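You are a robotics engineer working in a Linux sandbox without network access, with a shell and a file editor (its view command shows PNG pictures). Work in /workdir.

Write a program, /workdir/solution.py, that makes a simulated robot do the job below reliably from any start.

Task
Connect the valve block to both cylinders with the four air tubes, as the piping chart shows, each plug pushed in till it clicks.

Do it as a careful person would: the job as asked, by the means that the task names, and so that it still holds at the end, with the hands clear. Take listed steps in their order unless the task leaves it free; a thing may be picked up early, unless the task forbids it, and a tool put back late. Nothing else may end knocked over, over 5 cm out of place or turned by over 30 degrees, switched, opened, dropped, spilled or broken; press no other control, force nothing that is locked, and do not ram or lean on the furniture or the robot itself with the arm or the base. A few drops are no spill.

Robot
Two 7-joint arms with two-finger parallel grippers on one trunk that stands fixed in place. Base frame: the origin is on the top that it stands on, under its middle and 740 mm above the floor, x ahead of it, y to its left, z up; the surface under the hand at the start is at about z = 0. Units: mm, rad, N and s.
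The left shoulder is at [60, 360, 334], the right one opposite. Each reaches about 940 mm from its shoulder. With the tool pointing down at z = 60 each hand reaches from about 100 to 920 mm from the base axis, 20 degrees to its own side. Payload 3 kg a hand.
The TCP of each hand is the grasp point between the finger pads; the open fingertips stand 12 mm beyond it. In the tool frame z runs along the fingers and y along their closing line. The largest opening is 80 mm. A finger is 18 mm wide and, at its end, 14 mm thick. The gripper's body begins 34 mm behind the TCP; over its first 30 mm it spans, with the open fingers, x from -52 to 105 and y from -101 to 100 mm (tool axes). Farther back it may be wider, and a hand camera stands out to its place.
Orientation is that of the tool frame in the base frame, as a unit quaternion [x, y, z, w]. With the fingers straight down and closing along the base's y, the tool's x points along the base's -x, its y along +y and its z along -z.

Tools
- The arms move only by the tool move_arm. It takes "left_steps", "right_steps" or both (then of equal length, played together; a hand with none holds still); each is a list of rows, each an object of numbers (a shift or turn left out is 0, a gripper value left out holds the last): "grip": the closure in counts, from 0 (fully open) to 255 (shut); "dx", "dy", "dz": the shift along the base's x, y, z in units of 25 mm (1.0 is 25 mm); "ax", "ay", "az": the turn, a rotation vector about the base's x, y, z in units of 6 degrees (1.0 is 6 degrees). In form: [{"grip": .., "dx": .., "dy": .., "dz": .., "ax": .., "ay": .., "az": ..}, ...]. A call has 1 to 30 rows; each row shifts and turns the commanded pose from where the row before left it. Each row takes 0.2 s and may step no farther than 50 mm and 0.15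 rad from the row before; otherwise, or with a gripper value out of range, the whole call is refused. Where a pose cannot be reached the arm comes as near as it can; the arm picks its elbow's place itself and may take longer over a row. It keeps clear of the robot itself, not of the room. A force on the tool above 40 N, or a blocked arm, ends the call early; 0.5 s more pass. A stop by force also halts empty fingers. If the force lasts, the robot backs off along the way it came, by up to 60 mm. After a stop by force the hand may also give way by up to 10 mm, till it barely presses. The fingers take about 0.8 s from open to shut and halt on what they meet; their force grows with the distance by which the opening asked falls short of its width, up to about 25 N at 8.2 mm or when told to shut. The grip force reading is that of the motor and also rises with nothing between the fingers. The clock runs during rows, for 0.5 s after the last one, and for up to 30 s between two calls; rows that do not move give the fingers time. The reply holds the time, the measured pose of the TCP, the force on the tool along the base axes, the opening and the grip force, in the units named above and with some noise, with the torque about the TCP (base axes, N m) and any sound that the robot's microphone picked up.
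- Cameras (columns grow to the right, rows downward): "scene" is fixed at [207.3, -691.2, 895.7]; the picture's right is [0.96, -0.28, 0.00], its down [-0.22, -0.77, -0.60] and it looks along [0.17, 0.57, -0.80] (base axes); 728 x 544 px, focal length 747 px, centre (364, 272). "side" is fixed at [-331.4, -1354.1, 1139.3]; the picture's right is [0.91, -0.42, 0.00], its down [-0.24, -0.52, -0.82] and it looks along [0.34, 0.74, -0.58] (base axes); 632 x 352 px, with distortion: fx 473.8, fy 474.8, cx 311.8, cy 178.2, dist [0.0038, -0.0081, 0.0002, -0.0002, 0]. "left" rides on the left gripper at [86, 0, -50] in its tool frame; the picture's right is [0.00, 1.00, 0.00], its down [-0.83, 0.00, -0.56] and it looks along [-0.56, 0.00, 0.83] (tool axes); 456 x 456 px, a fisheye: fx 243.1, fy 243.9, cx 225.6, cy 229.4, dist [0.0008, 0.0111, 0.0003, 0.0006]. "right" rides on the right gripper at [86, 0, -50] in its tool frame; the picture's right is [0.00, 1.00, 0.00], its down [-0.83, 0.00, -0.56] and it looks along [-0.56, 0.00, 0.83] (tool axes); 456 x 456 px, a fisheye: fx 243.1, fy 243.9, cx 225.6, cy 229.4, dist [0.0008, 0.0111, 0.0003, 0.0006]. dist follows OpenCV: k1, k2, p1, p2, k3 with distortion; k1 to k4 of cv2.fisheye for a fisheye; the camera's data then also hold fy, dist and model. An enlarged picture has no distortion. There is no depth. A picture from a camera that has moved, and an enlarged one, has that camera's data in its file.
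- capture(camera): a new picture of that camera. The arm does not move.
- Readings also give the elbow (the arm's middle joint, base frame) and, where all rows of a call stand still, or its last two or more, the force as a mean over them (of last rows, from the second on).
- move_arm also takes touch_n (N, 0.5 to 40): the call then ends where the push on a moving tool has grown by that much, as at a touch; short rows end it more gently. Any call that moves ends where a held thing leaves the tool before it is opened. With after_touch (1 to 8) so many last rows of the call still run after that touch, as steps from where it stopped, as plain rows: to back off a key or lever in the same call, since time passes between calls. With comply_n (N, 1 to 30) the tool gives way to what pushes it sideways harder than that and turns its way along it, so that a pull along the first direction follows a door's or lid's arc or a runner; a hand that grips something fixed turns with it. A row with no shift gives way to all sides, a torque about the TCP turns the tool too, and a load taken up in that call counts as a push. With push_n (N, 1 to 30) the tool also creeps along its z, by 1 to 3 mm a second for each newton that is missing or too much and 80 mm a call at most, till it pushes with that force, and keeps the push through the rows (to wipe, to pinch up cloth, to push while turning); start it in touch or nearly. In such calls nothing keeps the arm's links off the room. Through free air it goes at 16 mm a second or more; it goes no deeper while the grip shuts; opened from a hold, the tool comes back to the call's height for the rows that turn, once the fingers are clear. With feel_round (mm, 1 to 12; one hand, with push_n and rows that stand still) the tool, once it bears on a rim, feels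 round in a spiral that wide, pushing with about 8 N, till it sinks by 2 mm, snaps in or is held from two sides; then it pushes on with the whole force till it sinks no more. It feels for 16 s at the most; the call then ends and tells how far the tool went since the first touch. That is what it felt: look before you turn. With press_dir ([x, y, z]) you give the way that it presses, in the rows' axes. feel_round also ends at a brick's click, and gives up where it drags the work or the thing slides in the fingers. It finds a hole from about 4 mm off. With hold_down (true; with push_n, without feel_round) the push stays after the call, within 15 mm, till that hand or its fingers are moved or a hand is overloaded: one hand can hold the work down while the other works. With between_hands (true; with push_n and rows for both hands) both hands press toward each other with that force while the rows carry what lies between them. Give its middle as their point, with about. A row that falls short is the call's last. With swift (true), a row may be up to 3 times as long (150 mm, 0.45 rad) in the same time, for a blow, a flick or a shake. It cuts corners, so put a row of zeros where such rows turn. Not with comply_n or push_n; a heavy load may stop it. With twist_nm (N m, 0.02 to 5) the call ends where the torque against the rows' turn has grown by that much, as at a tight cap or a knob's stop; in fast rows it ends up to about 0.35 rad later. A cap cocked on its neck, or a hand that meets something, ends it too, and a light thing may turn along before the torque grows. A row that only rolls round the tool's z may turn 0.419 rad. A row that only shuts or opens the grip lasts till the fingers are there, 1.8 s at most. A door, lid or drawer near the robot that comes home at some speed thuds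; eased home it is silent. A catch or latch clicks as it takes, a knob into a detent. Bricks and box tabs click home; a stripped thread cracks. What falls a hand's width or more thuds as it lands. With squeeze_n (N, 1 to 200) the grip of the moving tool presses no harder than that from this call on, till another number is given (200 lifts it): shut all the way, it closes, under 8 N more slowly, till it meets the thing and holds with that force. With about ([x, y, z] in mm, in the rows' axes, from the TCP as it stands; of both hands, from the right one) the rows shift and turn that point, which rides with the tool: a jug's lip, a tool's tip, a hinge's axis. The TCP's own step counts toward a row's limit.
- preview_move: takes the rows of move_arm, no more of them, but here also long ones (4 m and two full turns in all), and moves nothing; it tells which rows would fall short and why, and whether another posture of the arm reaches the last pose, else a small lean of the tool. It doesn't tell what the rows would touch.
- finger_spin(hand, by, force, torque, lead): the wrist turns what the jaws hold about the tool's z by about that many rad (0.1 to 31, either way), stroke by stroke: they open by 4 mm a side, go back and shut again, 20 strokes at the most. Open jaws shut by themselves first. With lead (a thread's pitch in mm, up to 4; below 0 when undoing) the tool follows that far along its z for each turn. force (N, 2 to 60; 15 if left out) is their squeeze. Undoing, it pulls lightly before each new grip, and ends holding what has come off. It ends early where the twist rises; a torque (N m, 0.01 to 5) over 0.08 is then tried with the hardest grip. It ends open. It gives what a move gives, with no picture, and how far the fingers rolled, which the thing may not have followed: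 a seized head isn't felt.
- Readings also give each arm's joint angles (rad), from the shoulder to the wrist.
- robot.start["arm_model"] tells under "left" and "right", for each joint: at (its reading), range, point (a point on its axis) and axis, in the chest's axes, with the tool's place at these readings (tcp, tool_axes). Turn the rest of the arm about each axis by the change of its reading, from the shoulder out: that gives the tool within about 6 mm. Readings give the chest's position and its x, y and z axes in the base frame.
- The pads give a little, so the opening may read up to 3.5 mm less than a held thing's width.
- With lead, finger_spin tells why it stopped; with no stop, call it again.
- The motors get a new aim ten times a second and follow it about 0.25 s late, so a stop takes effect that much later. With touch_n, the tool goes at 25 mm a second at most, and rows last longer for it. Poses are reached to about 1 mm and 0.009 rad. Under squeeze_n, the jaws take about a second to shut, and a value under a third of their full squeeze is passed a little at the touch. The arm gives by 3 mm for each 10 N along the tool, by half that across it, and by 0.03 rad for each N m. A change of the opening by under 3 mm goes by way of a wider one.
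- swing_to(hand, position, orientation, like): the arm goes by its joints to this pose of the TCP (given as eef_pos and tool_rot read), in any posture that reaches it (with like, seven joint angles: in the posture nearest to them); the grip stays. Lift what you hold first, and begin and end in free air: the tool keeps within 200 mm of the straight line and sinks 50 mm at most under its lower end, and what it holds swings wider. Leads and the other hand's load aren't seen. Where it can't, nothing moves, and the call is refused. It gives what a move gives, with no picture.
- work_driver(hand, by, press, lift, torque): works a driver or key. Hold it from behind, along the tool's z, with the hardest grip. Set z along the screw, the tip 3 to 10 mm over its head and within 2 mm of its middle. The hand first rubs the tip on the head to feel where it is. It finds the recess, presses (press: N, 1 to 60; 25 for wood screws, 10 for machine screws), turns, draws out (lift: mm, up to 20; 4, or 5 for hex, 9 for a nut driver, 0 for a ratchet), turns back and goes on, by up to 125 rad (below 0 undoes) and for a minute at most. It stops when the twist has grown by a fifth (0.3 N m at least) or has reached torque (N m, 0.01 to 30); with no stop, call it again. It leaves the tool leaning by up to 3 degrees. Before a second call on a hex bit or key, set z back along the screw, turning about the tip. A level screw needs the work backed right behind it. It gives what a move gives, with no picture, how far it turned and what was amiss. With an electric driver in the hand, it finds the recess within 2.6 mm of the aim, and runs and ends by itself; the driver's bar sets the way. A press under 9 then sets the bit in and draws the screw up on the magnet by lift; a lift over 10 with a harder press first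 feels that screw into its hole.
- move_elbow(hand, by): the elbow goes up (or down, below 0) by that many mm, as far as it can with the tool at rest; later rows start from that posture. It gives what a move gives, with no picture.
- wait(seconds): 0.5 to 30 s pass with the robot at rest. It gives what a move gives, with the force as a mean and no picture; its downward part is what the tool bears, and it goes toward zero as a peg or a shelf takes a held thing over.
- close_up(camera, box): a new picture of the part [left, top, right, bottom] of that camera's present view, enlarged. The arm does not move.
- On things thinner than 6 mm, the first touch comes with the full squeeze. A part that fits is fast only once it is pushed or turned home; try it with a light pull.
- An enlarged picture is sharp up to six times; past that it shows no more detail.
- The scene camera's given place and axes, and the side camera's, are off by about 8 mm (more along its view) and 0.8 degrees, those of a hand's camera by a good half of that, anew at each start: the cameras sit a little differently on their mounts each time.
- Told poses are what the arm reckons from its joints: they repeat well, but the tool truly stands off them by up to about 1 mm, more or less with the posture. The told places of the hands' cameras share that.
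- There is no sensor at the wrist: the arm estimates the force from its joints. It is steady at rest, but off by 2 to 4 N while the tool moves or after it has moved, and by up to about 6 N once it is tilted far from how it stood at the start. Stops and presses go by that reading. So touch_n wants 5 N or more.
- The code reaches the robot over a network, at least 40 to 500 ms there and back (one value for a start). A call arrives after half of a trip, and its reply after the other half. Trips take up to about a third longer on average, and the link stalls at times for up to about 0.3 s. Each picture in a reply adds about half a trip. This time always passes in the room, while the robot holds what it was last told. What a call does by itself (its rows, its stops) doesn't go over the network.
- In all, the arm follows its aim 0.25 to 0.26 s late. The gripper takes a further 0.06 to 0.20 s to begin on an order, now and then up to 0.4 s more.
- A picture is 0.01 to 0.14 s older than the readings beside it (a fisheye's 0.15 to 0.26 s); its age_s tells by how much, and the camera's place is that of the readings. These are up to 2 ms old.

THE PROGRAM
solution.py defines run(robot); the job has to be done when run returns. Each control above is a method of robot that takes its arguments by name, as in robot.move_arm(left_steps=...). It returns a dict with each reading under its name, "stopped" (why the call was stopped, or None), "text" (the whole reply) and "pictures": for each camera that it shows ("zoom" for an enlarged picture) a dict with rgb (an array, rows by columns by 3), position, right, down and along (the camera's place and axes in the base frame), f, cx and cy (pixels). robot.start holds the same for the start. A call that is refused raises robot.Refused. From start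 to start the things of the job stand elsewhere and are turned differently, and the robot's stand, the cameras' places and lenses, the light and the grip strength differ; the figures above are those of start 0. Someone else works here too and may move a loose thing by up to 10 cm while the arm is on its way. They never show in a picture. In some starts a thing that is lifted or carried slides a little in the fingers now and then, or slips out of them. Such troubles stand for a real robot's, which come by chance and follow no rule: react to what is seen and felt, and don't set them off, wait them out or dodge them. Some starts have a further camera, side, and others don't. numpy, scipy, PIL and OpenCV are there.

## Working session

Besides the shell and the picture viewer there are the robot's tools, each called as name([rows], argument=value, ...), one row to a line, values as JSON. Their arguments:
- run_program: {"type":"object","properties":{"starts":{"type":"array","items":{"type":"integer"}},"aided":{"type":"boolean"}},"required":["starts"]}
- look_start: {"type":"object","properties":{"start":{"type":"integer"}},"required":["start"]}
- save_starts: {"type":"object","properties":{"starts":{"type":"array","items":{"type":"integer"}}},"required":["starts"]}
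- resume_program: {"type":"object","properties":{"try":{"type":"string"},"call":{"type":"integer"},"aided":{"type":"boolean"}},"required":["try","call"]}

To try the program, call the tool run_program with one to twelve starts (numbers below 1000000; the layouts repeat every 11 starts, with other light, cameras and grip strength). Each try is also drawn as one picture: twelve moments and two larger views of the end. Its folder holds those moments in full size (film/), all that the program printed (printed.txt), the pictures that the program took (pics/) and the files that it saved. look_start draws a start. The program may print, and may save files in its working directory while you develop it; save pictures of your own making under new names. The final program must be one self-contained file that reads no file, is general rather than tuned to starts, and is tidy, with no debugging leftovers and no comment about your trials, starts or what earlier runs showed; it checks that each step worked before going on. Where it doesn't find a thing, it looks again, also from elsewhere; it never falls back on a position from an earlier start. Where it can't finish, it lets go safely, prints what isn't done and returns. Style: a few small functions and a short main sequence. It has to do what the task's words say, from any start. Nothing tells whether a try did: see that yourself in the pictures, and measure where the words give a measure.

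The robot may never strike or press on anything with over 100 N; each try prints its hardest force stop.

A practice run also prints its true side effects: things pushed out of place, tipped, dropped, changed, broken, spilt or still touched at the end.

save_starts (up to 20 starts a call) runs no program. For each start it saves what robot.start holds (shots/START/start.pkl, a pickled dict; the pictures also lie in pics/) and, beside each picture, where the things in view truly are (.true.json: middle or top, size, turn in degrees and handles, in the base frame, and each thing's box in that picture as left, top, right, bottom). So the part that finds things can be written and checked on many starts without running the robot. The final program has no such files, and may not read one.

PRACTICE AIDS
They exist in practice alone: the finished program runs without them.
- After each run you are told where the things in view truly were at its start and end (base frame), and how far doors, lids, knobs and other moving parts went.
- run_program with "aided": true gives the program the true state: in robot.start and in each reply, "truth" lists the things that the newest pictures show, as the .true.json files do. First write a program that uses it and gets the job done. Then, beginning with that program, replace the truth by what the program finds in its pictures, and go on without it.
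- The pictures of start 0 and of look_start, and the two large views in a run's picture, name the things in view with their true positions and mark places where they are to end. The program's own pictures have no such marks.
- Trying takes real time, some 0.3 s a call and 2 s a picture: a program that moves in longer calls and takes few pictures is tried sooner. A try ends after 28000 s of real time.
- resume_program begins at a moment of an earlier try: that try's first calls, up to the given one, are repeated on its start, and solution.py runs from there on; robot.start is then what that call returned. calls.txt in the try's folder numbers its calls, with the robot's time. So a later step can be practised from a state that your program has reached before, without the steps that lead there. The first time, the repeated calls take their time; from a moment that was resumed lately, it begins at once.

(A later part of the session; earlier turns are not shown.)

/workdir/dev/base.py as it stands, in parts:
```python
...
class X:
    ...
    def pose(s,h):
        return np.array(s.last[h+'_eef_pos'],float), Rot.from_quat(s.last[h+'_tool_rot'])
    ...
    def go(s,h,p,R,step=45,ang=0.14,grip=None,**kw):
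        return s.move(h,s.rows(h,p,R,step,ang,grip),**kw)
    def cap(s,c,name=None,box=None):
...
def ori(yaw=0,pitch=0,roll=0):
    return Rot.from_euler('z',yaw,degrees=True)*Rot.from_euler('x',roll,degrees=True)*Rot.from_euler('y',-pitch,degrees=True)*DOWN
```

run_program(starts=[7], aided=true)

```text
start 7: the program ran to its end; ended at 12 s after 17 calls; force stops 0; side effects: none; picture: runs/003_start7/film.png
truly, at the start (base frame, mm): blue air tube middle [83.0, 38.0, 4.0]; blue tube plug middle [133.0, 239.0, 7.0], turned -102.0 degrees; blue tube plug middle [24.0, -161.0, 7.0], turned -84.0 degrees; black air tube middle [207.0, 64.0, 4.0]; black tube plug middle [205.0, 271.0, 7.0], turned -108.0 degrees; black tube plug middle [232.0, -141.0, 7.0], turned -49.0 degrees; blue air tube middle [153.0, -47.0, 4.0]; blue tube plug middle [151.0, 160.0, 7.0], turned -78.0 degrees; blue tube plug middle [150.0, -254.0, 7.0], turned -71.0 degrees; black air tube middle [306.0, 65.0, 4.0]; black tube plug middle [318.0, 272.0, 7.0], turned -98.0 degrees; black tube plug middle [290.0, -141.0, 7.0], turned -90.0 degrees; piping chart middle [535.0, 15.0, 133.0], turned -88.0 degrees; leaflet middle [529.0, -445.0, 133.0], turned -90.0 degrees; fuse carton middle [500.0, 310.0, 23.0], turned -85.0 degrees; shim carton middle [595.0, 315.0, 23.0], turned -93.0 degrees
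truly, at the end (base frame, mm): blue air tube middle [83.0, 38.0, 4.0]; blue tube plug middle [133.0, 239.0, 7.0], turned -102.0 degrees; blue tube plug middle [24.0, -161.0, 7.0], turned -84.0 degrees; black air tube middle [207.0, 64.0, 4.0]; black tube plug middle [205.0, 271.0, 7.0], turned -108.0 degrees; black tube plug middle [232.0, -141.0, 7.0], turned -49.0 degrees; blue air tube middle [153.0, -47.0, 4.0]; blue tube plug middle [151.0, 160.0, 7.0], turned -78.0 degrees; blue tube plug middle [150.0, -254.0, 7.0], turned -71.0 degrees; black air tube middle [306.0, 65.0, 4.0]; black tube plug middle [318.0, 272.0, 7.0], turned -98.0 degrees; black tube plug middle [290.0, -141.0, 7.0], turned -90.0 degrees; new filter element middle [240.0, -345.0, 16.0], turned -90.0 degrees; filter bowl middle [200.0, -450.0, 111.0], turned -90.0 degrees; baffle nut middle [200.0, -450.0, 106.0], turned -90.0 degrees; piping chart middle [535.0, 15.0, 133.0], turned -88.0 degrees
left t 2.0 p [300.1, 50.1, 299.9] F [0.5, 1.4, 0.1] op 80.0 stop None pics [] real 1.5
time_s: 2.0
left_eef_pos: [300.1, 50.1, 299.9]
left_tool_rot: [-0.001, 1.0, 0.0, 0.001]
left_ft_force: [0.5, 1.4, 0.1]
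left_torque: [0.02, 0.02, 0.07]
left_opening: 80.0
left_grip_force: 0.0
left_joint angles: [0.555, -0.466, 0.347, 2.604, 0.183, 0.986, 0.766]
left_elbow: [-17.0, 374.0, 650.8]
right_eef_pos: [564.4, -331.7, 367.1]
right_tool_rot: [-0.001, 1.0, 0.0, 0.0]
right_ft_force: [0.6, 0.6, 0.9]
right_torque: [0.1, 0.2, -0.05]
right_opening: 80.0
right_grip_force: 0.2
right_joint angles: [-0.002, -0.152, 0.054, 2.152, 0.009, 1.141, 0.047]
right_elbow: [92.9, -355.8, 658.9]
left joints allow a turn about the tool's z of: [5.411, -1.92]
chest position: [0.3, -0.0, 334.1]
chest axes: [[1.0, 0.0001, 0.0], [-0.0001, 1.0, 0.0], [0.0, 0.0, 1.0]]
dict_keys(['stopped', 'text', 'time_s', 'left_eef_pos', 'left_tool_rot', 'left_ft_force', 'left_torque', 'left_opening', 'left_grip_force', 'left_joint angles', 'left_elbow', 'right_eef_pos', 'right_tool_rot', 'right_ft_force', 'right_torque', 'right_opening', 'right_grip_force', 'right_joint angles', 'right_elbow', "left joints allow a turn about the tool's z of", 'chest position', 'chest axes', 'truth', 'pictures'])
cap left a1 (456, 456, 3) real 1.6
left t 3.5 p [250.2, 19.5, 149.9] F [-0.4, 0.2, -0.2] op 80.0 stop None pics [] real 1.0
cap left a2 (456, 456, 3) real 1.5
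left t 4.8 p [249.8, 20.5, 60.5] F [1.3, -0.4, -0.8] op 80.0 stop None pics [] real 1.0
cap left a3 (456, 456, 3) real 1.6
cap left a3z (456, 456, 3) real 2.0
{'position': array([163.8,  20.5, 111. ]), 'right': array([ 0.,  1., -0.]), 'down': array([ 0.83, -0.  ,  0.56]), 'along': array([ 0.56, -0.01, -0.83]), 'f': 469.9, 'cx': 221.5, 'cy': 300.6, 'age_s': 0.18}
cap left a3zz (456, 456, 3) real 1.7
cap scene s1 (544, 728, 3) real 2.9
cap scene s1z (544, 728, 3) real 1.6
left t 7.1 p [249.5, 19.7, 199.5] F [-0.5, 1.2, -0.3] op 14.5 stop None pics [] real 1.3
cap left a4 (456, 456, 3) real 1.4
cap left a4z (456, 456, 3) real 1.1
right t 9.0 p [399.7, -250.1, 300.5] F [1.2, -0.4, 1.1] op 80.0 stop None pics [] real 1.2
right t 11.7 p [288.7, -212.5, 262.9] F [-0.3, -1.1, 0.7] op 80.0 stop None pics [] real 1.9
cap right b1 (456, 456, 3) real 2.7
left hand would fall short: row 1 (row 1: the arm would meet the other arm; short by 170.0 mm and 0.733 rad; no clear posture reaches the last pose from here)
```

```bash
cd /workdir; ls runs/003_start7 runs/003_start7/*/; cat runs/003_start7/calls.txt; cat > mont.py <<'EOF'
import sys,cv2,numpy as np
out=sys.argv[1]; cols=int(sys.argv[2]); sc=float(sys.argv[3]); fs=sys.argv[4:]
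ims=[]
for f in fs:
    i=cv2.imread(f)
    if i is None: print('missing',f); continue
    if i.shape[0]==i.shape[1]==456: i=cv2.rotate(i,cv2.ROTATE_180)
    i=cv2.resize(i,None,fx=sc,fy=sc,interpolation=cv2.INTER_CUBIC if sc>1 else cv2.INTER_AREA)
    cv2.putText(i,f.split('/')[-1][:-4],(4,14),0,0.5,(0,255,255),1); ims.append(i)
H=max(i.shape[0] for i in ims);W=max(i.shape[1] for i in ims)
rows=(len(ims)+cols-1)//cols
M=np.zeros((rows*H,cols*W,3),np.uint8)
for k,i in enumerate(ims): M[k//cols*H:k//cols*H+i.shape[0],k%cols*W:k%cols*W+i.shape[1]]=i
cv2.imwrite(out,M)
EOF
cd runs/003_start7; D=$(dirname $(find . -name a1.png)); python3 ../../mont.py ../../v/a.png 4 1 $D/a1.png $D/a2.png $D/a3.png $D/a3z.png $D/a3zz.png $D/a4.png $D/a4z.png $D/b1.png
```

```text
runs/003_start7:
a1.pkl
a1.png
a2.pkl
a2.png
a3.pkl
a3.png
a3z.pkl
a3z.png
a3zz.pkl
a3zz.png
a4.pkl
a4.png
a4z.pkl
a4z.png
b1.pkl
b1.png
calls.txt
film
film.png
pics
printed.txt
s1.pkl
s1.png
s1z.pkl
s1z.png
solution.py

runs/003_start7/film/:
00_0s.png
01_0s.png
02_5s.png
03_5s.png
04_5s.png
05_5s.png
06_5s.png
07_12s.png
08_12s.png
09_12s.png
10_12s.png
11_12s.png

runs/003_start7/pics/:
000_left.json
000_left.png
000_right.json
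000_right.png
000_scene.json
000_scene.png
000_side.json
000_side.png
002_left.json
002_left.png
004_left.json
004_left.png
006_left.json
006_left.png
007_zoom.json
007_zoom.png
009_zoom.json
009_zoom.png
010_scene.json
010_scene.png
011_zoom.json
011_zoom.png
013_left.json
013_left.png
014_zoom.json
014_zoom.png
018_right.json
018_right.png
1 2.0 s move_arm
2 2.0 s capture
3 3.5 s move_arm
4 3.6 s capture
5 4.8 s move_arm
6 4.9 s capture
7 5.0 s close_up
8 5.2 s close_up
9 5.3 s capture
10 5.5 s close_up
11 7.1 s move_arm
12 7.2 s capture
13 7.3 s close_up
14 9.0 s move_arm
15 11.7 s move_arm
16 11.8 s capture
17 12.0 s preview_move
```

View /workdir/v/a.png

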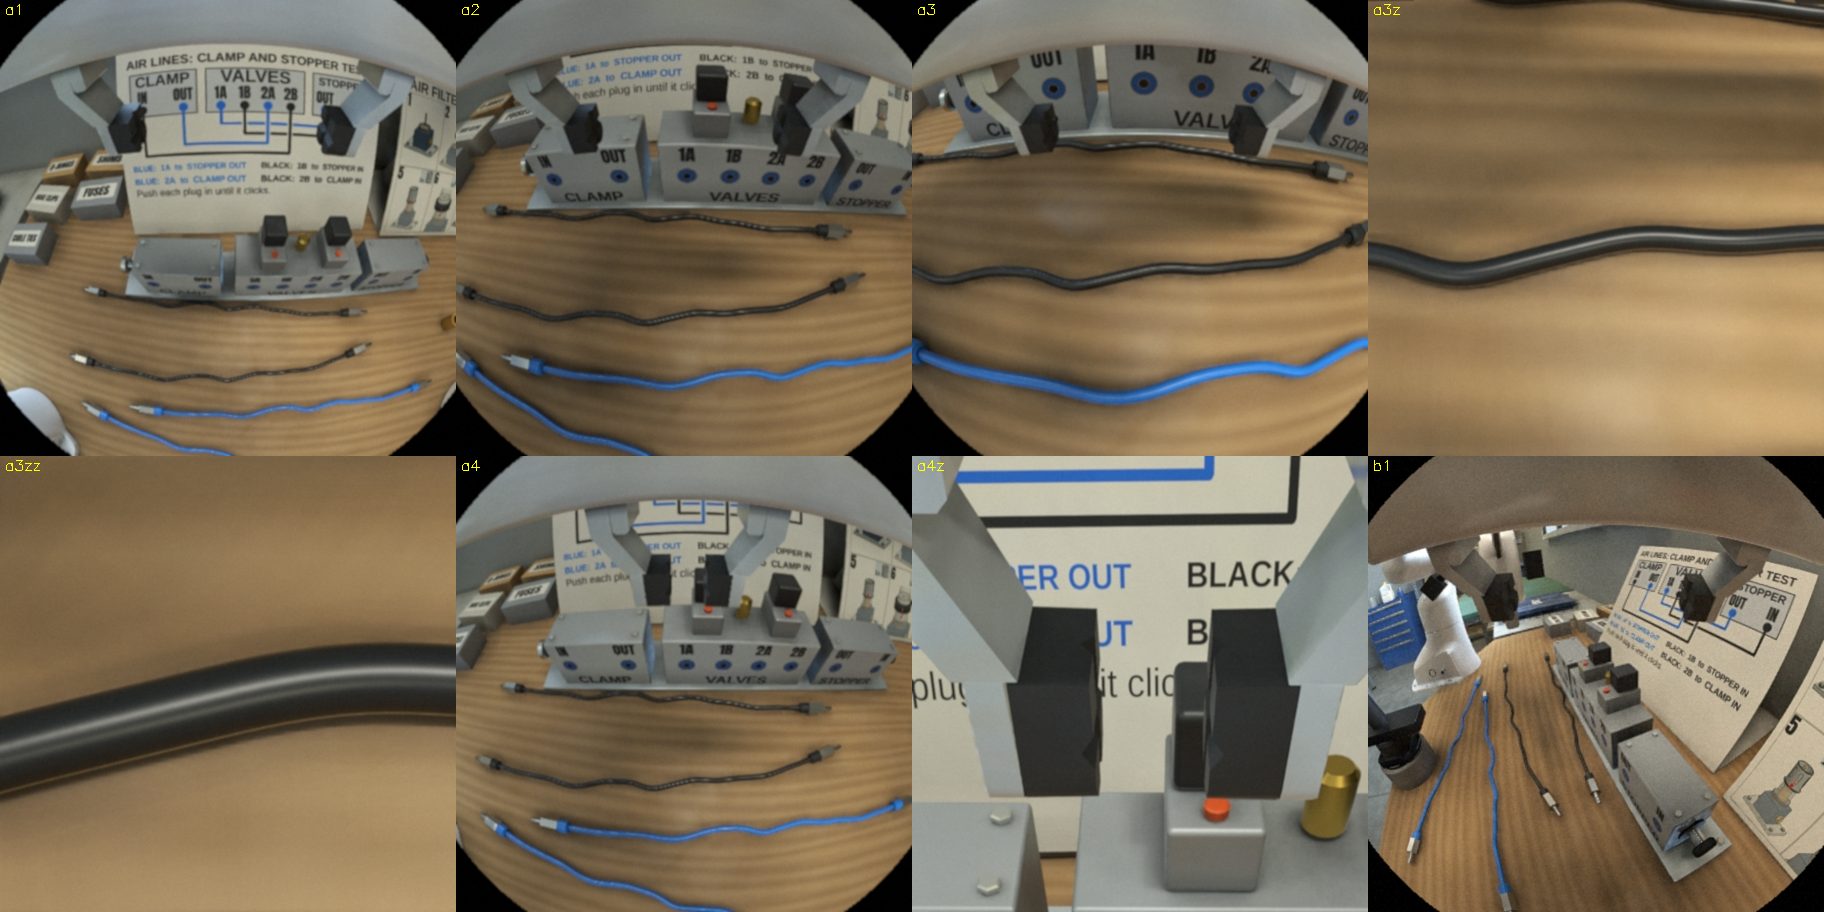

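View /workdir/runs/003_start7/film.png

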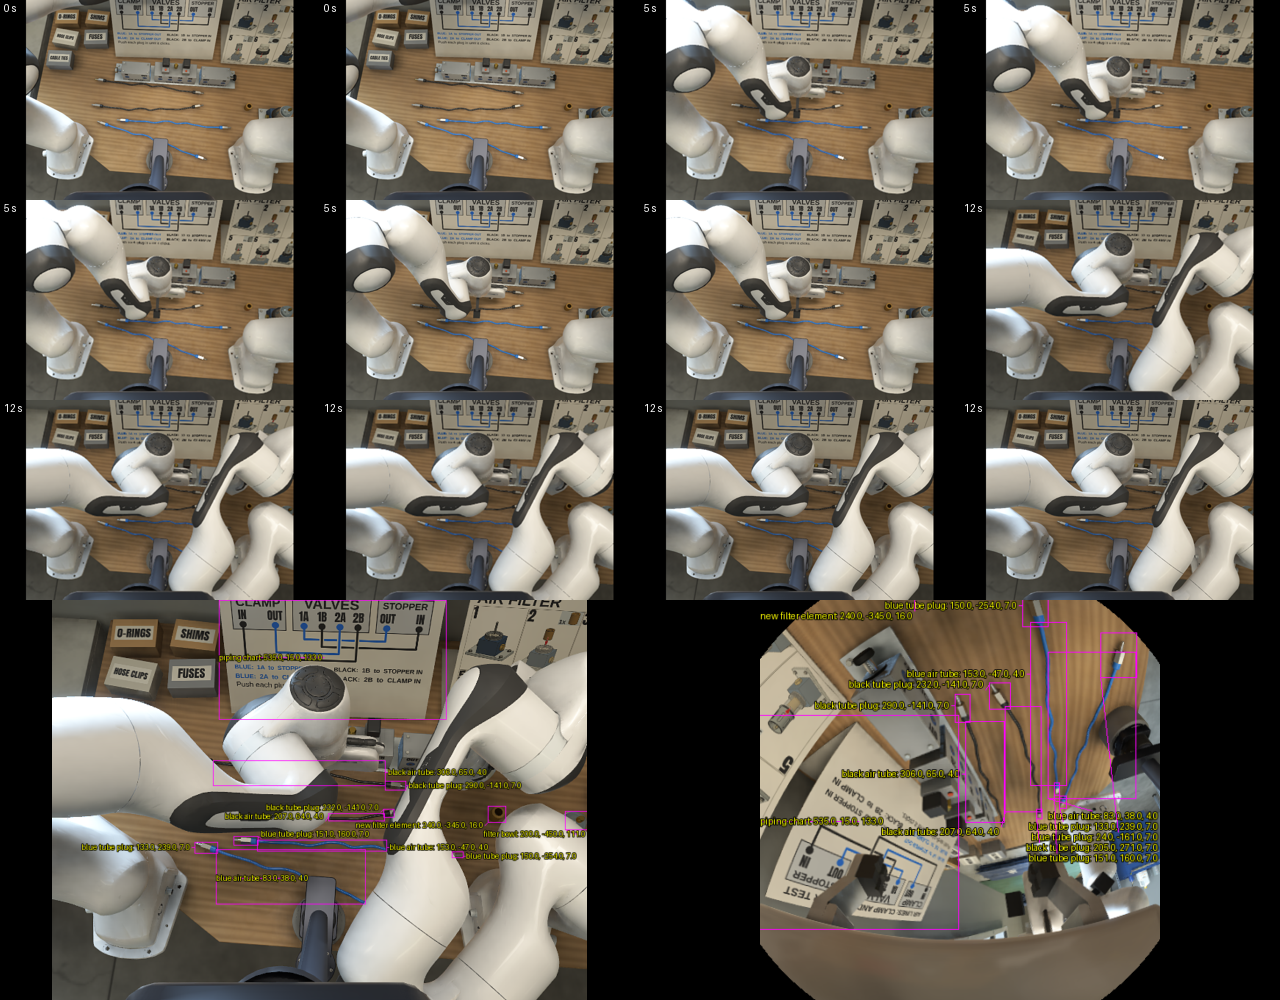

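```bash
cd /workdir; cat > dev/cam.py <<'EOF'
import numpy as np, cv2, pickle
np.set_printoptions(precision=2, suppress=True, linewidth=160)
def axes(p): return np.array([p['right'],p['down'],p['along']],float)
def project(p,X):
    c=(np.asarray(X,float)-p['position'])@axes(p).T
    if p.get('model')=='fisheye':
        r=np.hypot(c[...,0],c[...,1]); th=np.arctan2(r,c[...,2]); k=p['dist']
        td=th*(1+k[0]*th**2+k[1]*th**4+k[2]*th**6+k[3]*th**8); s=td/np.maximum(r,1e-9)
    else: s=1/c[...,2]
    return np.stack([p['cx']+p['f']*c[...,0]*s,p['cy']+p.get('fy',p['f'])*c[...,1]*s],-1)
def ray(p,uv):
    uv=np.asarray(uv,float)
    x=(uv[...,0]-p['cx'])/p['f']; y=(uv[...,1]-p['cy'])/p.get('fy',p['f'])
    if p.get('model')=='fisheye':
        td=np.maximum(np.hypot(x,y),1e-9); th=td.copy(); k=p['dist']
        for _ in range(12): th=td/(1+k[0]*th**2+k[1]*th**4+k[2]*th**6+k[3]*th**8)
        d=np.stack([x/td*np.sin(th),y/td*np.sin(th),np.cos(th)],-1)
    else: d=np.stack([x,y,np.ones_like(x)],-1)
    d=d@axes(p); return d/np.linalg.norm(d,axis=-1,keepdims=True)
def tri(obs):
    A=np.zeros((3,3));b=np.zeros(3)
    for p,uv in obs:
        d=ray(p,uv);M=np.eye(3)-np.outer(d,d);A+=M;b+=M@p['position']
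    X=np.linalg.solve(A,b)
    return X,[np.round(project(p,X)-uv,1) for p,uv in obs]
def hit(p,uv,z):
    d=ray(p,uv); return p['position']+d*((z-p['position'][2])/d[...,2])[...,None]
def load(f): return pickle.load(open(f,'rb'))['pic']
def ortho(p,z,x0,x1,y0,y1,res):
    xs=np.arange(x1,x0,-res); ys=np.arange(y1,y0,-res)
    Y,X=np.meshgrid(ys,xs); uv=project(p,np.stack([X,Y,np.full_like(X,z)],-1)).astype(np.float32)
    return cv2.remap(p['rgb'],uv[...,0],uv[...,1],cv2.INTER_CUBIC)
EOF
python3 -c "
import sys; sys.path.insert(0,'dev')
from cam import *
R='runs/003_start7/'
P={k:load(R+k+'.pkl') for k in ['a1','a2','a3','a4']}
B={}
for k,p in P.items():
    im=p['rgb'].astype(float); m=((im[...,2]-im[...,0])>25).astype(np.uint8)
    cs,_=cv2.findContours(m,cv2.RETR_EXTERNAL,cv2.CHAIN_APPROX_NONE)
    out=[]
    for c in cs:
        if 8<len(c)<120:
            e=cv2.fitEllipse(c); out.append((round(e[0][0],1),round(e[0][1],1),round(e[1][0],1),round(e[1][1],1)))
    print(k,sorted(out))
"
python3 mont.py v/a.png 2 1.2 runs/003_start7/s1.png runs/003_start7/s1z.png
```

```text
a1 [(93.5, 346.0, 13.8, 29.0), (150.6, 329.8, 3.0, 28.1), (218.5, 290.9, 3.7, 13.6), (219.6, 277.4, 4.8, 15.4), (227.3, 341.8, 19.6, 27.4), (233.9, 185.1, 2.3, 23.4), (239.6, 276.9, 4.0, 20.2), (243.7, 290.0, 4.2, 34.4), (265.7, 289.1, 3.0, 3.6), (271.7, 275.0, 4.0, 5.4), (277.0, 288.1, 2.2, 6.1), (285.4, 274.8, 4.3, 8.6), (303.3, 274.0, 4.6, 8.2), (306.3, 286.8, 4.2, 8.2), (316.4, 273.0, 4.4, 7.4), (318.3, 285.7, 4.3, 6.9), (325.9, 346.7, 10.1, 18.4), (432.5, 58.2, 14.3, 26.1)]
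a2 [(52.8, 272.8, 2.7, 4.6), (59.8, 268.7, 2.3, 4.5), (104.8, 274.8, 7.6, 12.9), (141.0, 277.3, 9.4, 15.2), (181.4, 279.0, 10.6, 16.0), (224.4, 279.7, 11.3, 16.4), (235.1, 383.6, 3.6, 7.1), (242.4, 397.6, 3.4, 3.8), (243.5, 382.7, 3.7, 5.5), (256.6, 397.5, 3.3, 5.6), (263.3, 285.9, 4.3, 26.6), (263.5, 381.7, 4.6, 14.3), (270.5, 396.1, 4.5, 18.6), (273.6, 380.7, 4.3, 5.1), (292.1, 279.0, 10.2, 15.8), (302.0, 377.1, 2.2, 6.1), (307.3, 391.0, 2.2, 5.6), (314.9, 376.0, 3.6, 4.7), (320.0, 375.0, 1.5, 5.0), (337.2, 372.2, 4.9, 9.0), (338.5, 386.4, 4.0, 5.8), (357.3, 276.0, 8.6, 14.1), (397.0, 94.3, 3.1, 4.3)]
a3 [(16.3, 338.0, 9.7, 14.7), (114.2, 362.6, 15.1, 17.9), (166.0, 369.1, 18.2, 20.6), (223.5, 372.2, 19.8, 22.9), (313.8, 366.9, 18.4, 20.8), (394.8, 350.3, 10.0, 16.2)]
a4 [(120.7, 245.2, 5.4, 11.4), (153.1, 245.9, 7.2, 13.0), (177.2, 406.0, 2.2, 7.0), (188.1, 246.5, 7.4, 14.3), (224.7, 246.7, 7.9, 14.2), (242.4, 365.5, 3.4, 5.4), (249.1, 407.8, 4.0, 23.9), (255.1, 365.4, 3.3, 4.5), (260.6, 258.2, 6.7, 36.5), (262.0, 364.5, 3.1, 4.5), (283.0, 246.8, 7.1, 12.5), (297.6, 346.6, 3.0, 3.6), (310.7, 345.8, 4.0, 8.4), (313.3, 359.1, 3.0, 3.6), (329.9, 343.1, 4.6, 8.7), (332.3, 356.4, 4.0, 8.7), (341.3, 246.0, 5.3, 11.9), (342.7, 341.2, 5.1, 7.4), (344.2, 354.4, 4.9, 6.4)]
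```

View /workdir/v/a.png

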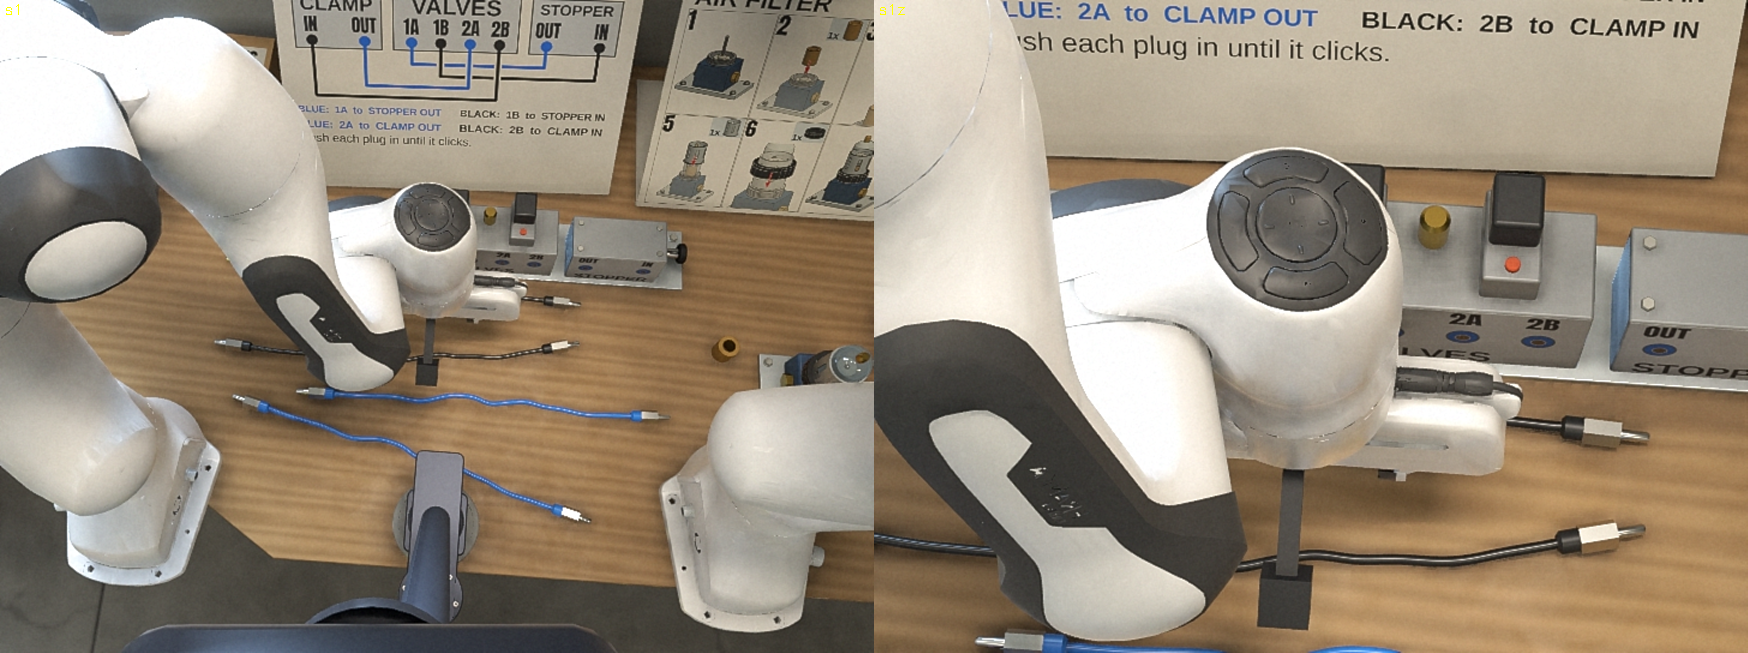

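```bash
cd /workdir; python3 -c "
import sys; sys.path.insert(0,'dev')
from cam import *
R='runs/003_start7/'
P={k:load(R+k+'.pkl') for k in ['a1','a2','a3','a4','s1','b1']}
o={'CI':{'a2':(357.3,276.0),'a3':(394.8,350.3),'a4':(341.3,246.0)},
'CO':{'a2':(292.1,279.0),'a3':(313.8,366.9),'a4':(283,246.8)},
'1A':{'a2':(224.4,279.7),'a3':(223.5,372.2),'a4':(224.7,246.7)},
'1B':{'a2':(181.4,279),'a3':(166,369.1),'a4':(188.1,246.5)},
'2A':{'a2':(141,277.3),'a3':(114.2,362.6),'a4':(153.1,245.9)},
'2B':{'a2':(104.8,274.8),'a4':(120.7,245.2)},
'SO':{'a2':(56,271),'a3':(16.3,338)}}
for k,v in o.items(): print(k,*tri([(P[a],np.array(b)) for a,b in v.items()]))
im=ortho(P['a1'],7,-50,450,-400,400,0.5)
cv2.imwrite('v/a.png',im[...,::-1])
# face ortho
p=P['a4']; ys=np.arange(270,-260,-1/3.); zs=np.arange(130,-10,-1/3.); Y,Z=np.meshgrid(ys,zs)
X=343+(Y-20)*0.035
uv=project(p,np.stack([X,Y,Z],-1)).astype(np.float32)
cv2.imwrite('v/b.png',cv2.remap(p['rgb'],uv[...,0],uv[...,1],cv2.INTER_CUBIC)[...,::-1])
"

```

```text
CI [328.48 155.35  42.84] [array([ 0.2, -0.6]), array([-1. ,  0.7]), array([0.4, 0. ])]
CO [326.71  82.01  44.05] [array([-0.2, -0.1]), array([-0.1,  0.1]), array([0.2, 0.1])]
1A [325.59  18.03  44.24] [array([-0.3, -0.2]), array([-0. ,  0.1]), array([0.3, 0.1])]
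1B [325.53 -21.81  43.93] [array([-0.3, -0.2]), array([-0. ,  0.1]), array([0.2, 0.1])]
2A [324.68 -61.28  44.35] [array([-0.2, -0.2]), array([-0.2, -0. ]), array([0.3, 0.2])]
2B [ 324.66 -101.41   43.72] [array([-0.4, -0.2]), array([0.3, 0.2])]
SO [ 324.64 -165.9    43.95] [array([-0.1, -0.1]), array([0.2, 0.1])]
```

View /workdir/v/a.png

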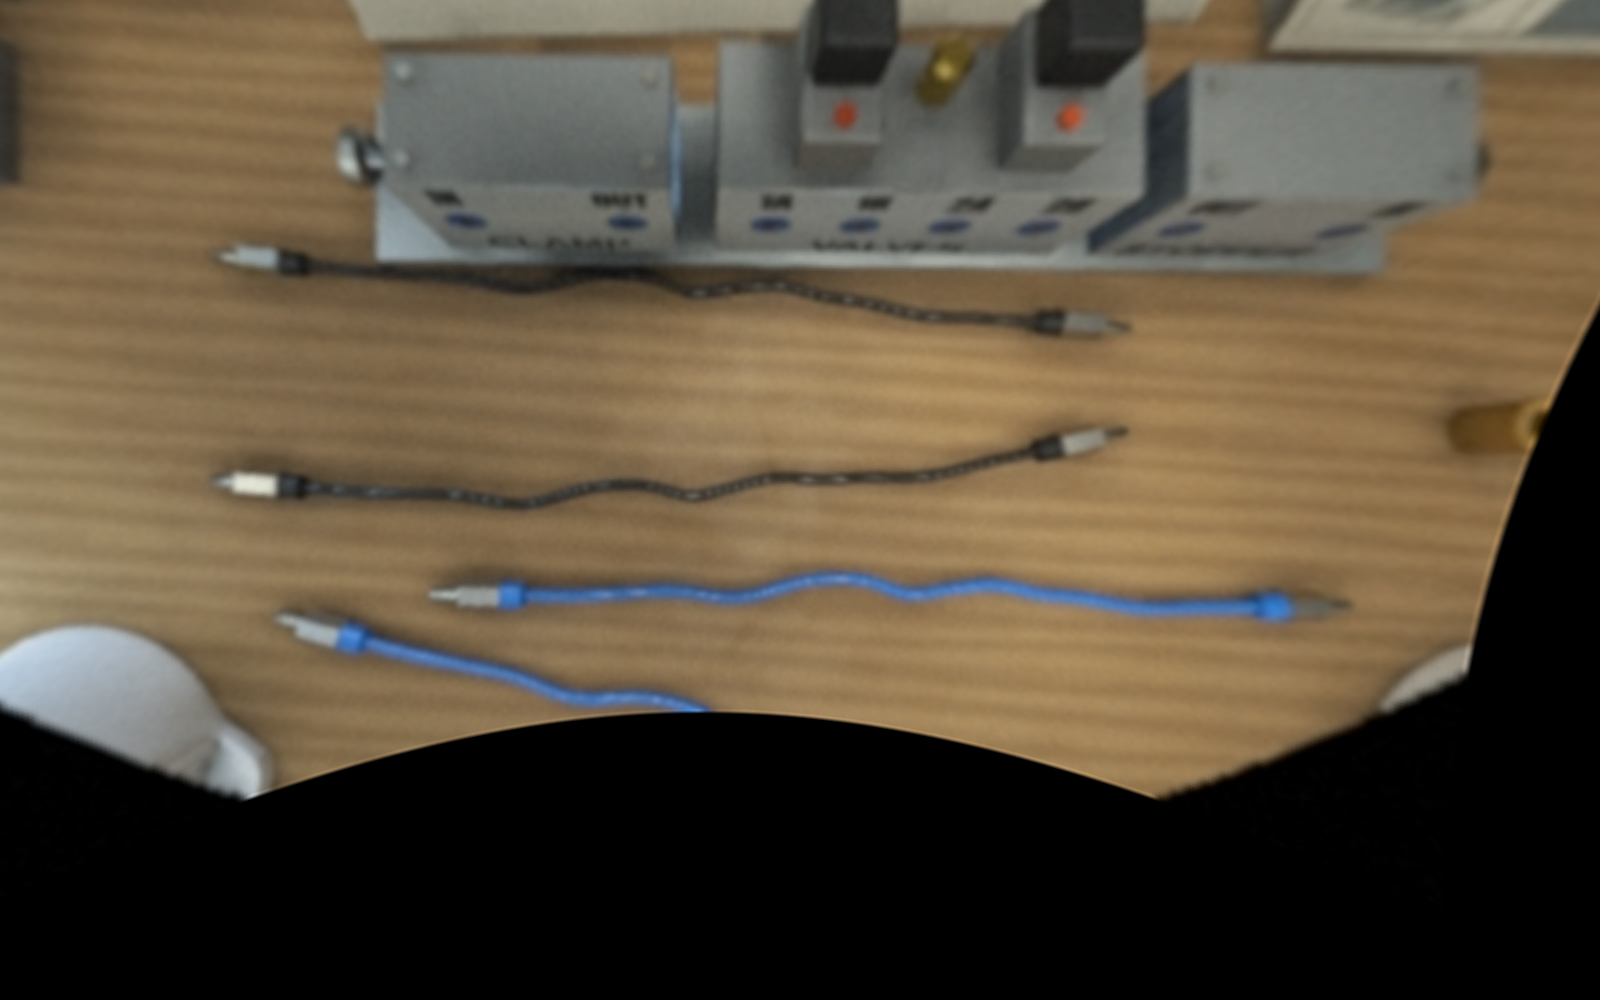

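View /workdir/v/b.png

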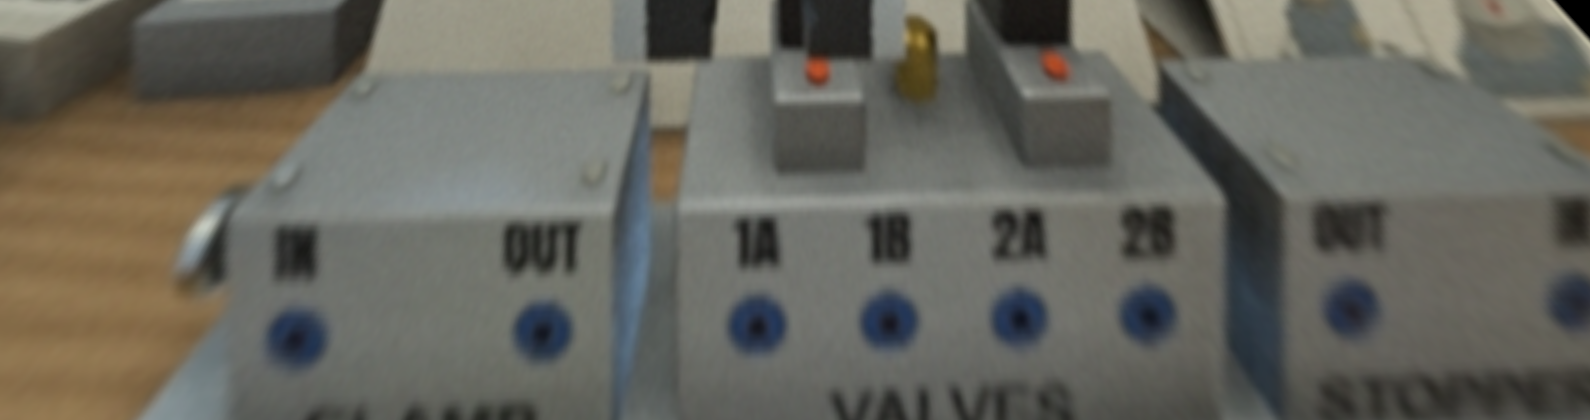

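```bash
cd /workdir; cat > dev/e2.py <<'EOF'
def zoom(x,h,P,half,name):
    p,R=x.pose(h)
    pic=dict(robot_start['pictures'][h]); pic['position']=p+R.apply([86,0,-50])
    pic['right']=R.apply([0,1,0]);pic['down']=R.apply([-0.83,0,-0.56]);pic['along']=R.apply([-0.56,0,0.83])
    u,v=project(pic,P)
    u=np.clip(u,half,455-half);v=np.clip(v,half,455-half)
    return x.cap(h,name,[int(u-half),int(v-half),int(u+half),int(v+half)])
def plugs(x):
    for t in x.last['truth']:
        if 'plug' in t['name']: print('   ',t['name'],t['centre'],t['yaw'],t['tilt'])
def run(robot):
    global robot_start
    robot_start=robot.start
    x=X(robot)
    x.go('right',[400,-520,400],ori())
    x.go('left',[300,50,300],ori())
    x.go('left',[230,-100,150],ori(-60))
    c=np.array([232,-141,7.]); yaw=-80
    x.go('left',[245,-220,80],ori(yaw,0))
    zoom(x,'left',c,45,'p1')
    zoom(x,'left',[290,-141,7],45,'p2')
    x.cap('left','p3')
    x.go('left',[232,-141,100],ori(0,0))
    x.go('left',[290,-141,100],ori(0,0))
    zoom(x,'left',c,45,'p4')
    x.go('left',[240,-141,100],ori(0,0))
    x.go('left',[250,-20,60],ori(0,0))
    zoom(x,'left',[325.5,-21.8,44],38,'p5')
    x.go('left',[250,-20,120],ori(0,0))
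    for P in [(141,-271),(150,-254),(24,-161),(4,-238),(100,-204),(200,-319),(282,-444)]:
        for pit in (0,18):
            print(P,pit,robot.preview_move(left_steps=x.rows('left',[P[0],P[1],150],ori(-90,pit),4000,6)+[dict(dz=-135/25)])['text'])
    for P in [(133,239),(69,171),(151,160),(205,271),(232,260),(283,70),(318,272)]:
        for pit in (0,18):
            print(P,pit,robot.preview_move(left_steps=x.rows('left',[P[0],P[1],150],ori(90,pit),4000,6)+[dict(dz=-135/25)])['text'])
    for P in [(100,0),(60,0),(0,0),(0,100),(0,-100)]:
        print(P,robot.preview_move(left_steps=x.rows('left',[P[0],P[1],150],ori(-90,0),4000,6)+[dict(dz=-135/25)])['text'])
    r=robot.preview_move(left_steps=x.rows('left',[250,0,150],ori(-90,0),4000,6)); print({k:v for k,v in r.items() if k!='truth'})
EOF
cat dev/base.py dev/cam.py dev/e2.py > solution.py
```

```text
(no output)
```

run_program(starts=[7], aided=true)

```text
start 7: the program ran to its end; ended at 19 s after 48 calls; force stops 0; side effects: none; picture: runs/004_start7/film.png
truly, at the start (base frame, mm): blue air tube middle [83.0, 38.0, 4.0]; blue tube plug middle [133.0, 239.0, 7.0], turned -102.0 degrees; blue tube plug middle [24.0, -161.0, 7.0], turned -84.0 degrees; black air tube middle [207.0, 64.0, 4.0]; black tube plug middle [205.0, 271.0, 7.0], turned -108.0 degrees; black tube plug middle [232.0, -141.0, 7.0], turned -49.0 degrees; blue air tube middle [153.0, -47.0, 4.0]; blue tube plug middle [151.0, 160.0, 7.0], turned -78.0 degrees; blue tube plug middle [150.0, -254.0, 7.0], turned -71.0 degrees; black air tube middle [306.0, 65.0, 4.0]; black tube plug middle [318.0, 272.0, 7.0], turned -98.0 degrees; black tube plug middle [290.0, -141.0, 7.0], turned -90.0 degrees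; piping chart middle [535.0, 15.0, 133.0], turned -88.0 degrees; leaflet middle [529.0, -445.0, 133.0], turned -90.0 degrees; fuse carton middle [500.0, 310.0, 23.0], turned -85.0 degrees; shim carton middle [595.0, 315.0, 23.0], turned -93.0 degrees
truly, at the end (base frame, mm): blue air tube middle [83.0, 38.0, 4.0]; blue tube plug middle [133.0, 239.0, 7.0], turned -102.0 degrees; blue tube plug middle [24.0, -161.0, 7.0], turned -84.0 degrees; black air tube middle [207.0, 64.0, 4.0]; black tube plug middle [205.0, 271.0, 7.0], turned -108.0 degrees; black tube plug middle [232.0, -141.0, 7.0], turned -49.0 degrees; blue air tube middle [153.0, -47.0, 4.0]; blue tube plug middle [151.0, 160.0, 7.0], turned -78.0 degrees; blue tube plug middle [150.0, -254.0, 7.0], turned -71.0 degrees; black air tube middle [306.0, 65.0, 4.0]; black tube plug middle [318.0, 272.0, 7.0], turned -98.0 degrees; black tube plug middle [290.0, -141.0, 7.0], turned -90.0 degrees; piping chart middle [535.0, 15.0, 133.0], turned -88.0 degrees; new filter element middle [240.0, -345.0, 16.0], turned -90.0 degrees; leaflet middle [529.0, -445.0, 133.0], turned -90.0 degrees; filter bowl middle [200.0, -450.0, 111.0], turned -90.0 degrees
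int 2, 4, 7 at its end (1 is at the shoulder); short by 11.0 mm and 0.07 rad; no clear posture reaches the last pose from here; it does with the tool turned by [-0.192, -0.175, -0.052] rad about the base axes)
(151, 160) 0 left hand would fall short: row 1, 2 (row 1: joint 2, 4 at its end (1 is at the shoulder); short by 38.0 mm and 0.279 rad; another posture of the arm reaches the last pose)
(151, 160) 18 every row is in reach
(205, 271) 0 left hand would fall short: row 1, 2 (row 1: joint 4 at its end (1 is at the shoulder); short by 115.0 mm and 0.611 rad; no clear posture reaches the last pose from here; it does with the tool turned by [0.0, 0.524, 0.0] rad about the base axes)
(205, 271) 18 left hand would fall short: row 1, 2 (row 1: joint 2, 4 at its end (1 is at the shoulder); short by 72.0 mm and 0.384 rad; no clear posture reaches the last pose from here; it does with the tool turned by [0.0, 0.244, 0.087] rad about the base axes)
(232, 260) 0 left hand would fall short: row 1, 2 (row 1: joint 2, 4 at its end (1 is at the shoulder); short by 87.0 mm and 0.471 rad; another posture of the arm reaches the last pose)
(232, 260) 18 left hand would fall short: row 1, 2 (row 1: joint 2, 4 at its end (1 is at the shoulder); short by 35.0 mm and 0.192 rad; another posture of the arm reaches the last pose)
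(283, 70) 0 every row is in reach
(283, 70) 18 every row is in reach
(318, 272) 0 every row is in reach
(318, 272) 18 every row is in reach
(100, 0) left hand would fall short: row 2 (row 2: the arm would meet the robot's body; short by 132.0 mm and 0.0 rad; no clear posture reaches the last pose from here)
(60, 0) left hand would fall short: row 1, 2 (row 1: the arm would meet the robot's body; short by 34.0 mm and 0.279 rad; no clear posture reaches the last pose from here)
(0, 0) left hand would fall short: row 1, 2 (row 1: the arm would meet the robot's body; short by 65.0 mm and 0.401 rad; no clear posture reaches the last pose from here)
(0, 100) left hand would fall short: row 1, 2 (row 1: the arm would meet the robot's body; short by 97.0 mm and 0.559 rad; another posture of the arm reaches the last pose)
(0, -100) left hand would fall short: row 1, 2 (row 1: the arm would meet the robot's body; short by 31.0 mm and 0.175 rad; no clear posture reaches the last pose from here; it does with the tool turned by [0.367, 0.367, 0.0] rad about the base axes)
{'stopped': None, 'text': 'every row is in reach', 'every row is in reach': '', 'pictures': {}}
```

```bash
cd /workdir; cat runs/004_start7/printed.txt | cut -c1-260 | head -45; cd runs/004_start7; python3 ../../mont.py ../../v/a.png 3 1.2 p1.png p2.png p3.png p4.png p5.png
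```

```text
right t 2.6 p [400.6, -520.6, 399.8] F [0.9, 0.4, 1.3] op 80.0 stop None pics [] real 1.9
left t 4.4 p [299.6, 50.3, 299.3] F [1.0, -0.3, 0.6] op 80.0 stop None pics [] real 1.1
left t 6.6 p [229.8, -100.7, 150.7] F [0.5, -0.7, 1.4] op 80.0 stop None pics [] real 1.5
left t 8.1 p [245.8, -220.0, 78.9] F [0.5, 0.9, -0.3] op 80.0 stop None pics [] real 1.7
cap left p1 (456, 456, 3) real 1.2
cap left p2 (456, 456, 3) real 1.3
cap left p3 (456, 456, 3) real 1.4
left t 11.2 p [231.5, -140.9, 100.6] F [1.7, 0.9, 0.5] op 80.0 stop None pics [] real 1.9
left t 12.2 p [289.7, -140.4, 100.4] F [0.0, 0.4, 0.7] op 80.0 stop None pics [] real 0.8
cap left p4 (456, 456, 3) real 1.5
left t 13.3 p [240.2, -141.6, 99.5] F [0.4, 0.8, 0.9] op 80.0 stop None pics [] real 0.7
left t 14.5 p [250.2, -19.4, 59.4] F [0.5, 0.5, 0.8] op 80.0 stop None pics [] real 1.0
cap left p5 (456, 456, 3) real 1.4
left t 15.6 p [250.0, -20.5, 121.0] F [-0.6, -0.9, 0.6] op 80.0 stop None pics [] real 1.0
(141, -271) 0 left hand would fall short: row 1, 2 (row 1: the arm would meet the other arm; short by 59.0 mm and 0.332 rad; no clear posture reaches the last pose from here)
(141, -271) 18 left hand would fall short: row 1, 2 (row 1: the arm would meet the robot's body; short by 31.0 mm and 0.175 rad; no clear posture reaches the last pose from here)
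(150, -254) 0 left hand would fall short: row 1, 2 (row 1: the arm would meet the other arm; short by 40.0 mm and 0.244 rad; no clear posture reaches the last pose from here; it does with the tool turned by [-0.524, 0.0, 0.0] rad about the base axes)
(150, -254) 18 left hand would fall short: row 1, 2 (row 1: the arm would meet the robot's body; short by 6.0 mm and 0.035 rad; no clear posture reaches the last pose from here; it does with the tool turned by [0.0, 0.244, -0.087] rad about the base axes)
(24, -161) 0 every row is in reach
(24, -161) 18 left hand would fall short: row 2 (row 2: the arm would meet the robot's body; short by 15.0 mm and 0.0 rad; no clear posture reaches the last pose from here; it does with the tool turned by [0.192, 0.175, -0.052] rad about the base axes)
(4, -238) 0 left hand would fall short: row 1, 2 (row 1: the arm would meet the other arm; short by 110.0 mm and 0.524 rad; no clear posture reaches the last pose from here; it does with the tool turned by [-0.524, 0.0, 0.0] rad about the base axes)
(4, -238) 18 left hand would fall short: row 2 (row 2: the arm would meet the robot's body; short by 80.0 mm and 0.0 rad; no clear posture reaches the last pose from here; it does with the tool turned by [-0.262, 0.0, 0.0] rad about the base axes)
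(100, -204) 0 left hand would fall short: row 1, 2 (row 1: the arm would meet the other arm; short by 35.0 mm and 0.227 rad; another posture of the arm reaches the last pose)
(100, -204) 18 every row is in reach
(200, -319) 0 left hand would fall short: row 1, 2 (row 1: the arm would meet the other arm; short by 46.0 mm and 0.227 rad; no clear posture reaches the last pose from here)
(200, -319) 18 left hand would fall short: row 1, 2 (row 1: the arm would meet the robot's body; short by 28.0 mm and 0.14 rad; no clear posture reaches the last pose from here)
(282, -444) 0 left hand would fall short: row 1, 2 (row 1: the arm is stretched; short by 28.0 mm and 0.105 rad; no clear posture reaches the last pose from here)
(282, -444) 18 every row is in reach
(133, 239) 0 left hand would fall short: row 1, 2 (row 1: joint 4 at its end (1 is at the shoulder); short by 119.0 mm and 0.663 rad; no clear posture reaches the last pose from here; it does with the tool turned by [0.367, 0.367, 0.0] rad about the base axes)
(133, 239) 18 left hand would fall short: row 1, 2 (row 1: joint 2, 4 at its end (1 is at the shoulder); short by 74.0 mm and 0.419 rad; no clear posture reaches the last pose from here; it does with the tool turned by [0.0, 0.244, 0.087] rad about the base ax
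(69, 171) 0 left hand would fall short: row 1, 2 (row 1: joint 4 at its end (1 is at the shoulder); short by 86.0 mm and 0.489 rad; another posture of the arm reaches the last pose)
(69, 171) 18 left hand would fall short: row 1, 2 (row 1: joint 2, 4, 7 at its end (1 is at the shoulder); short by 11.0 mm and 0.07 rad; no clear posture reaches the last pose from here; it does with the tool turned by [-0.192, -0.175, -0.052] rad about the b
(151, 160) 0 left hand would fall short: row 1, 2 (row 1: joint 2, 4 at its end (1 is at the shoulder); short by 38.0 mm and 0.279 rad; another posture of the arm reaches the last pose)
(151, 160) 18 every row is in reach
(205, 271) 0 left hand would fall short: row 1, 2 (row 1: joint 4 at its end (1 is at the shoulder); short by 115.0 mm and 0.611 rad; no clear posture reaches the last pose from here; it does with the tool turned by [0.0, 0.524, 0.0] rad about the base axes)
(205, 271) 18 left hand would fall short: row 1, 2 (row 1: joint 2, 4 at its end (1 is at the shoulder); short by 72.0 mm and 0.384 rad; no clear posture reaches the last pose from here; it does with the tool turned by [0.0, 0.244, 0.087] rad about the base ax
(232, 260) 0 left hand would fall short: row 1, 2 (row 1: joint 2, 4 at its end (1 is at the shoulder); short by 87.0 mm and 0.471 rad; another posture of the arm reaches the last pose)
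(232, 260) 18 left hand would fall short: row 1, 2 (row 1: joint 2, 4 at its end (1 is at the shoulder); short by 35.0 mm and 0.192 rad; another posture of the arm reaches the last pose)
(283, 70) 0 every row is in reach
(283, 70) 18 every row is in reach
(318, 272) 0 every row is in reach
(318, 272) 18 every row is in reach
(100, 0) left hand would fall short: row 2 (row 2: the arm would meet the robot's body; short by 132.0 mm and 0.0 rad; no clear posture reaches the last pose from here)
(60, 0) left hand would fall short: row 1, 2 (row 1: the arm would meet the robot's body; short by 34.0 mm and 0.279 rad; no clear posture reaches the last pose from here)
(0, 0) left hand would fall short: row 1, 2 (row 1: the arm would meet the robot's body; short by 65.0 mm and 0.401 rad; no clear posture reaches the last pose from here)
```

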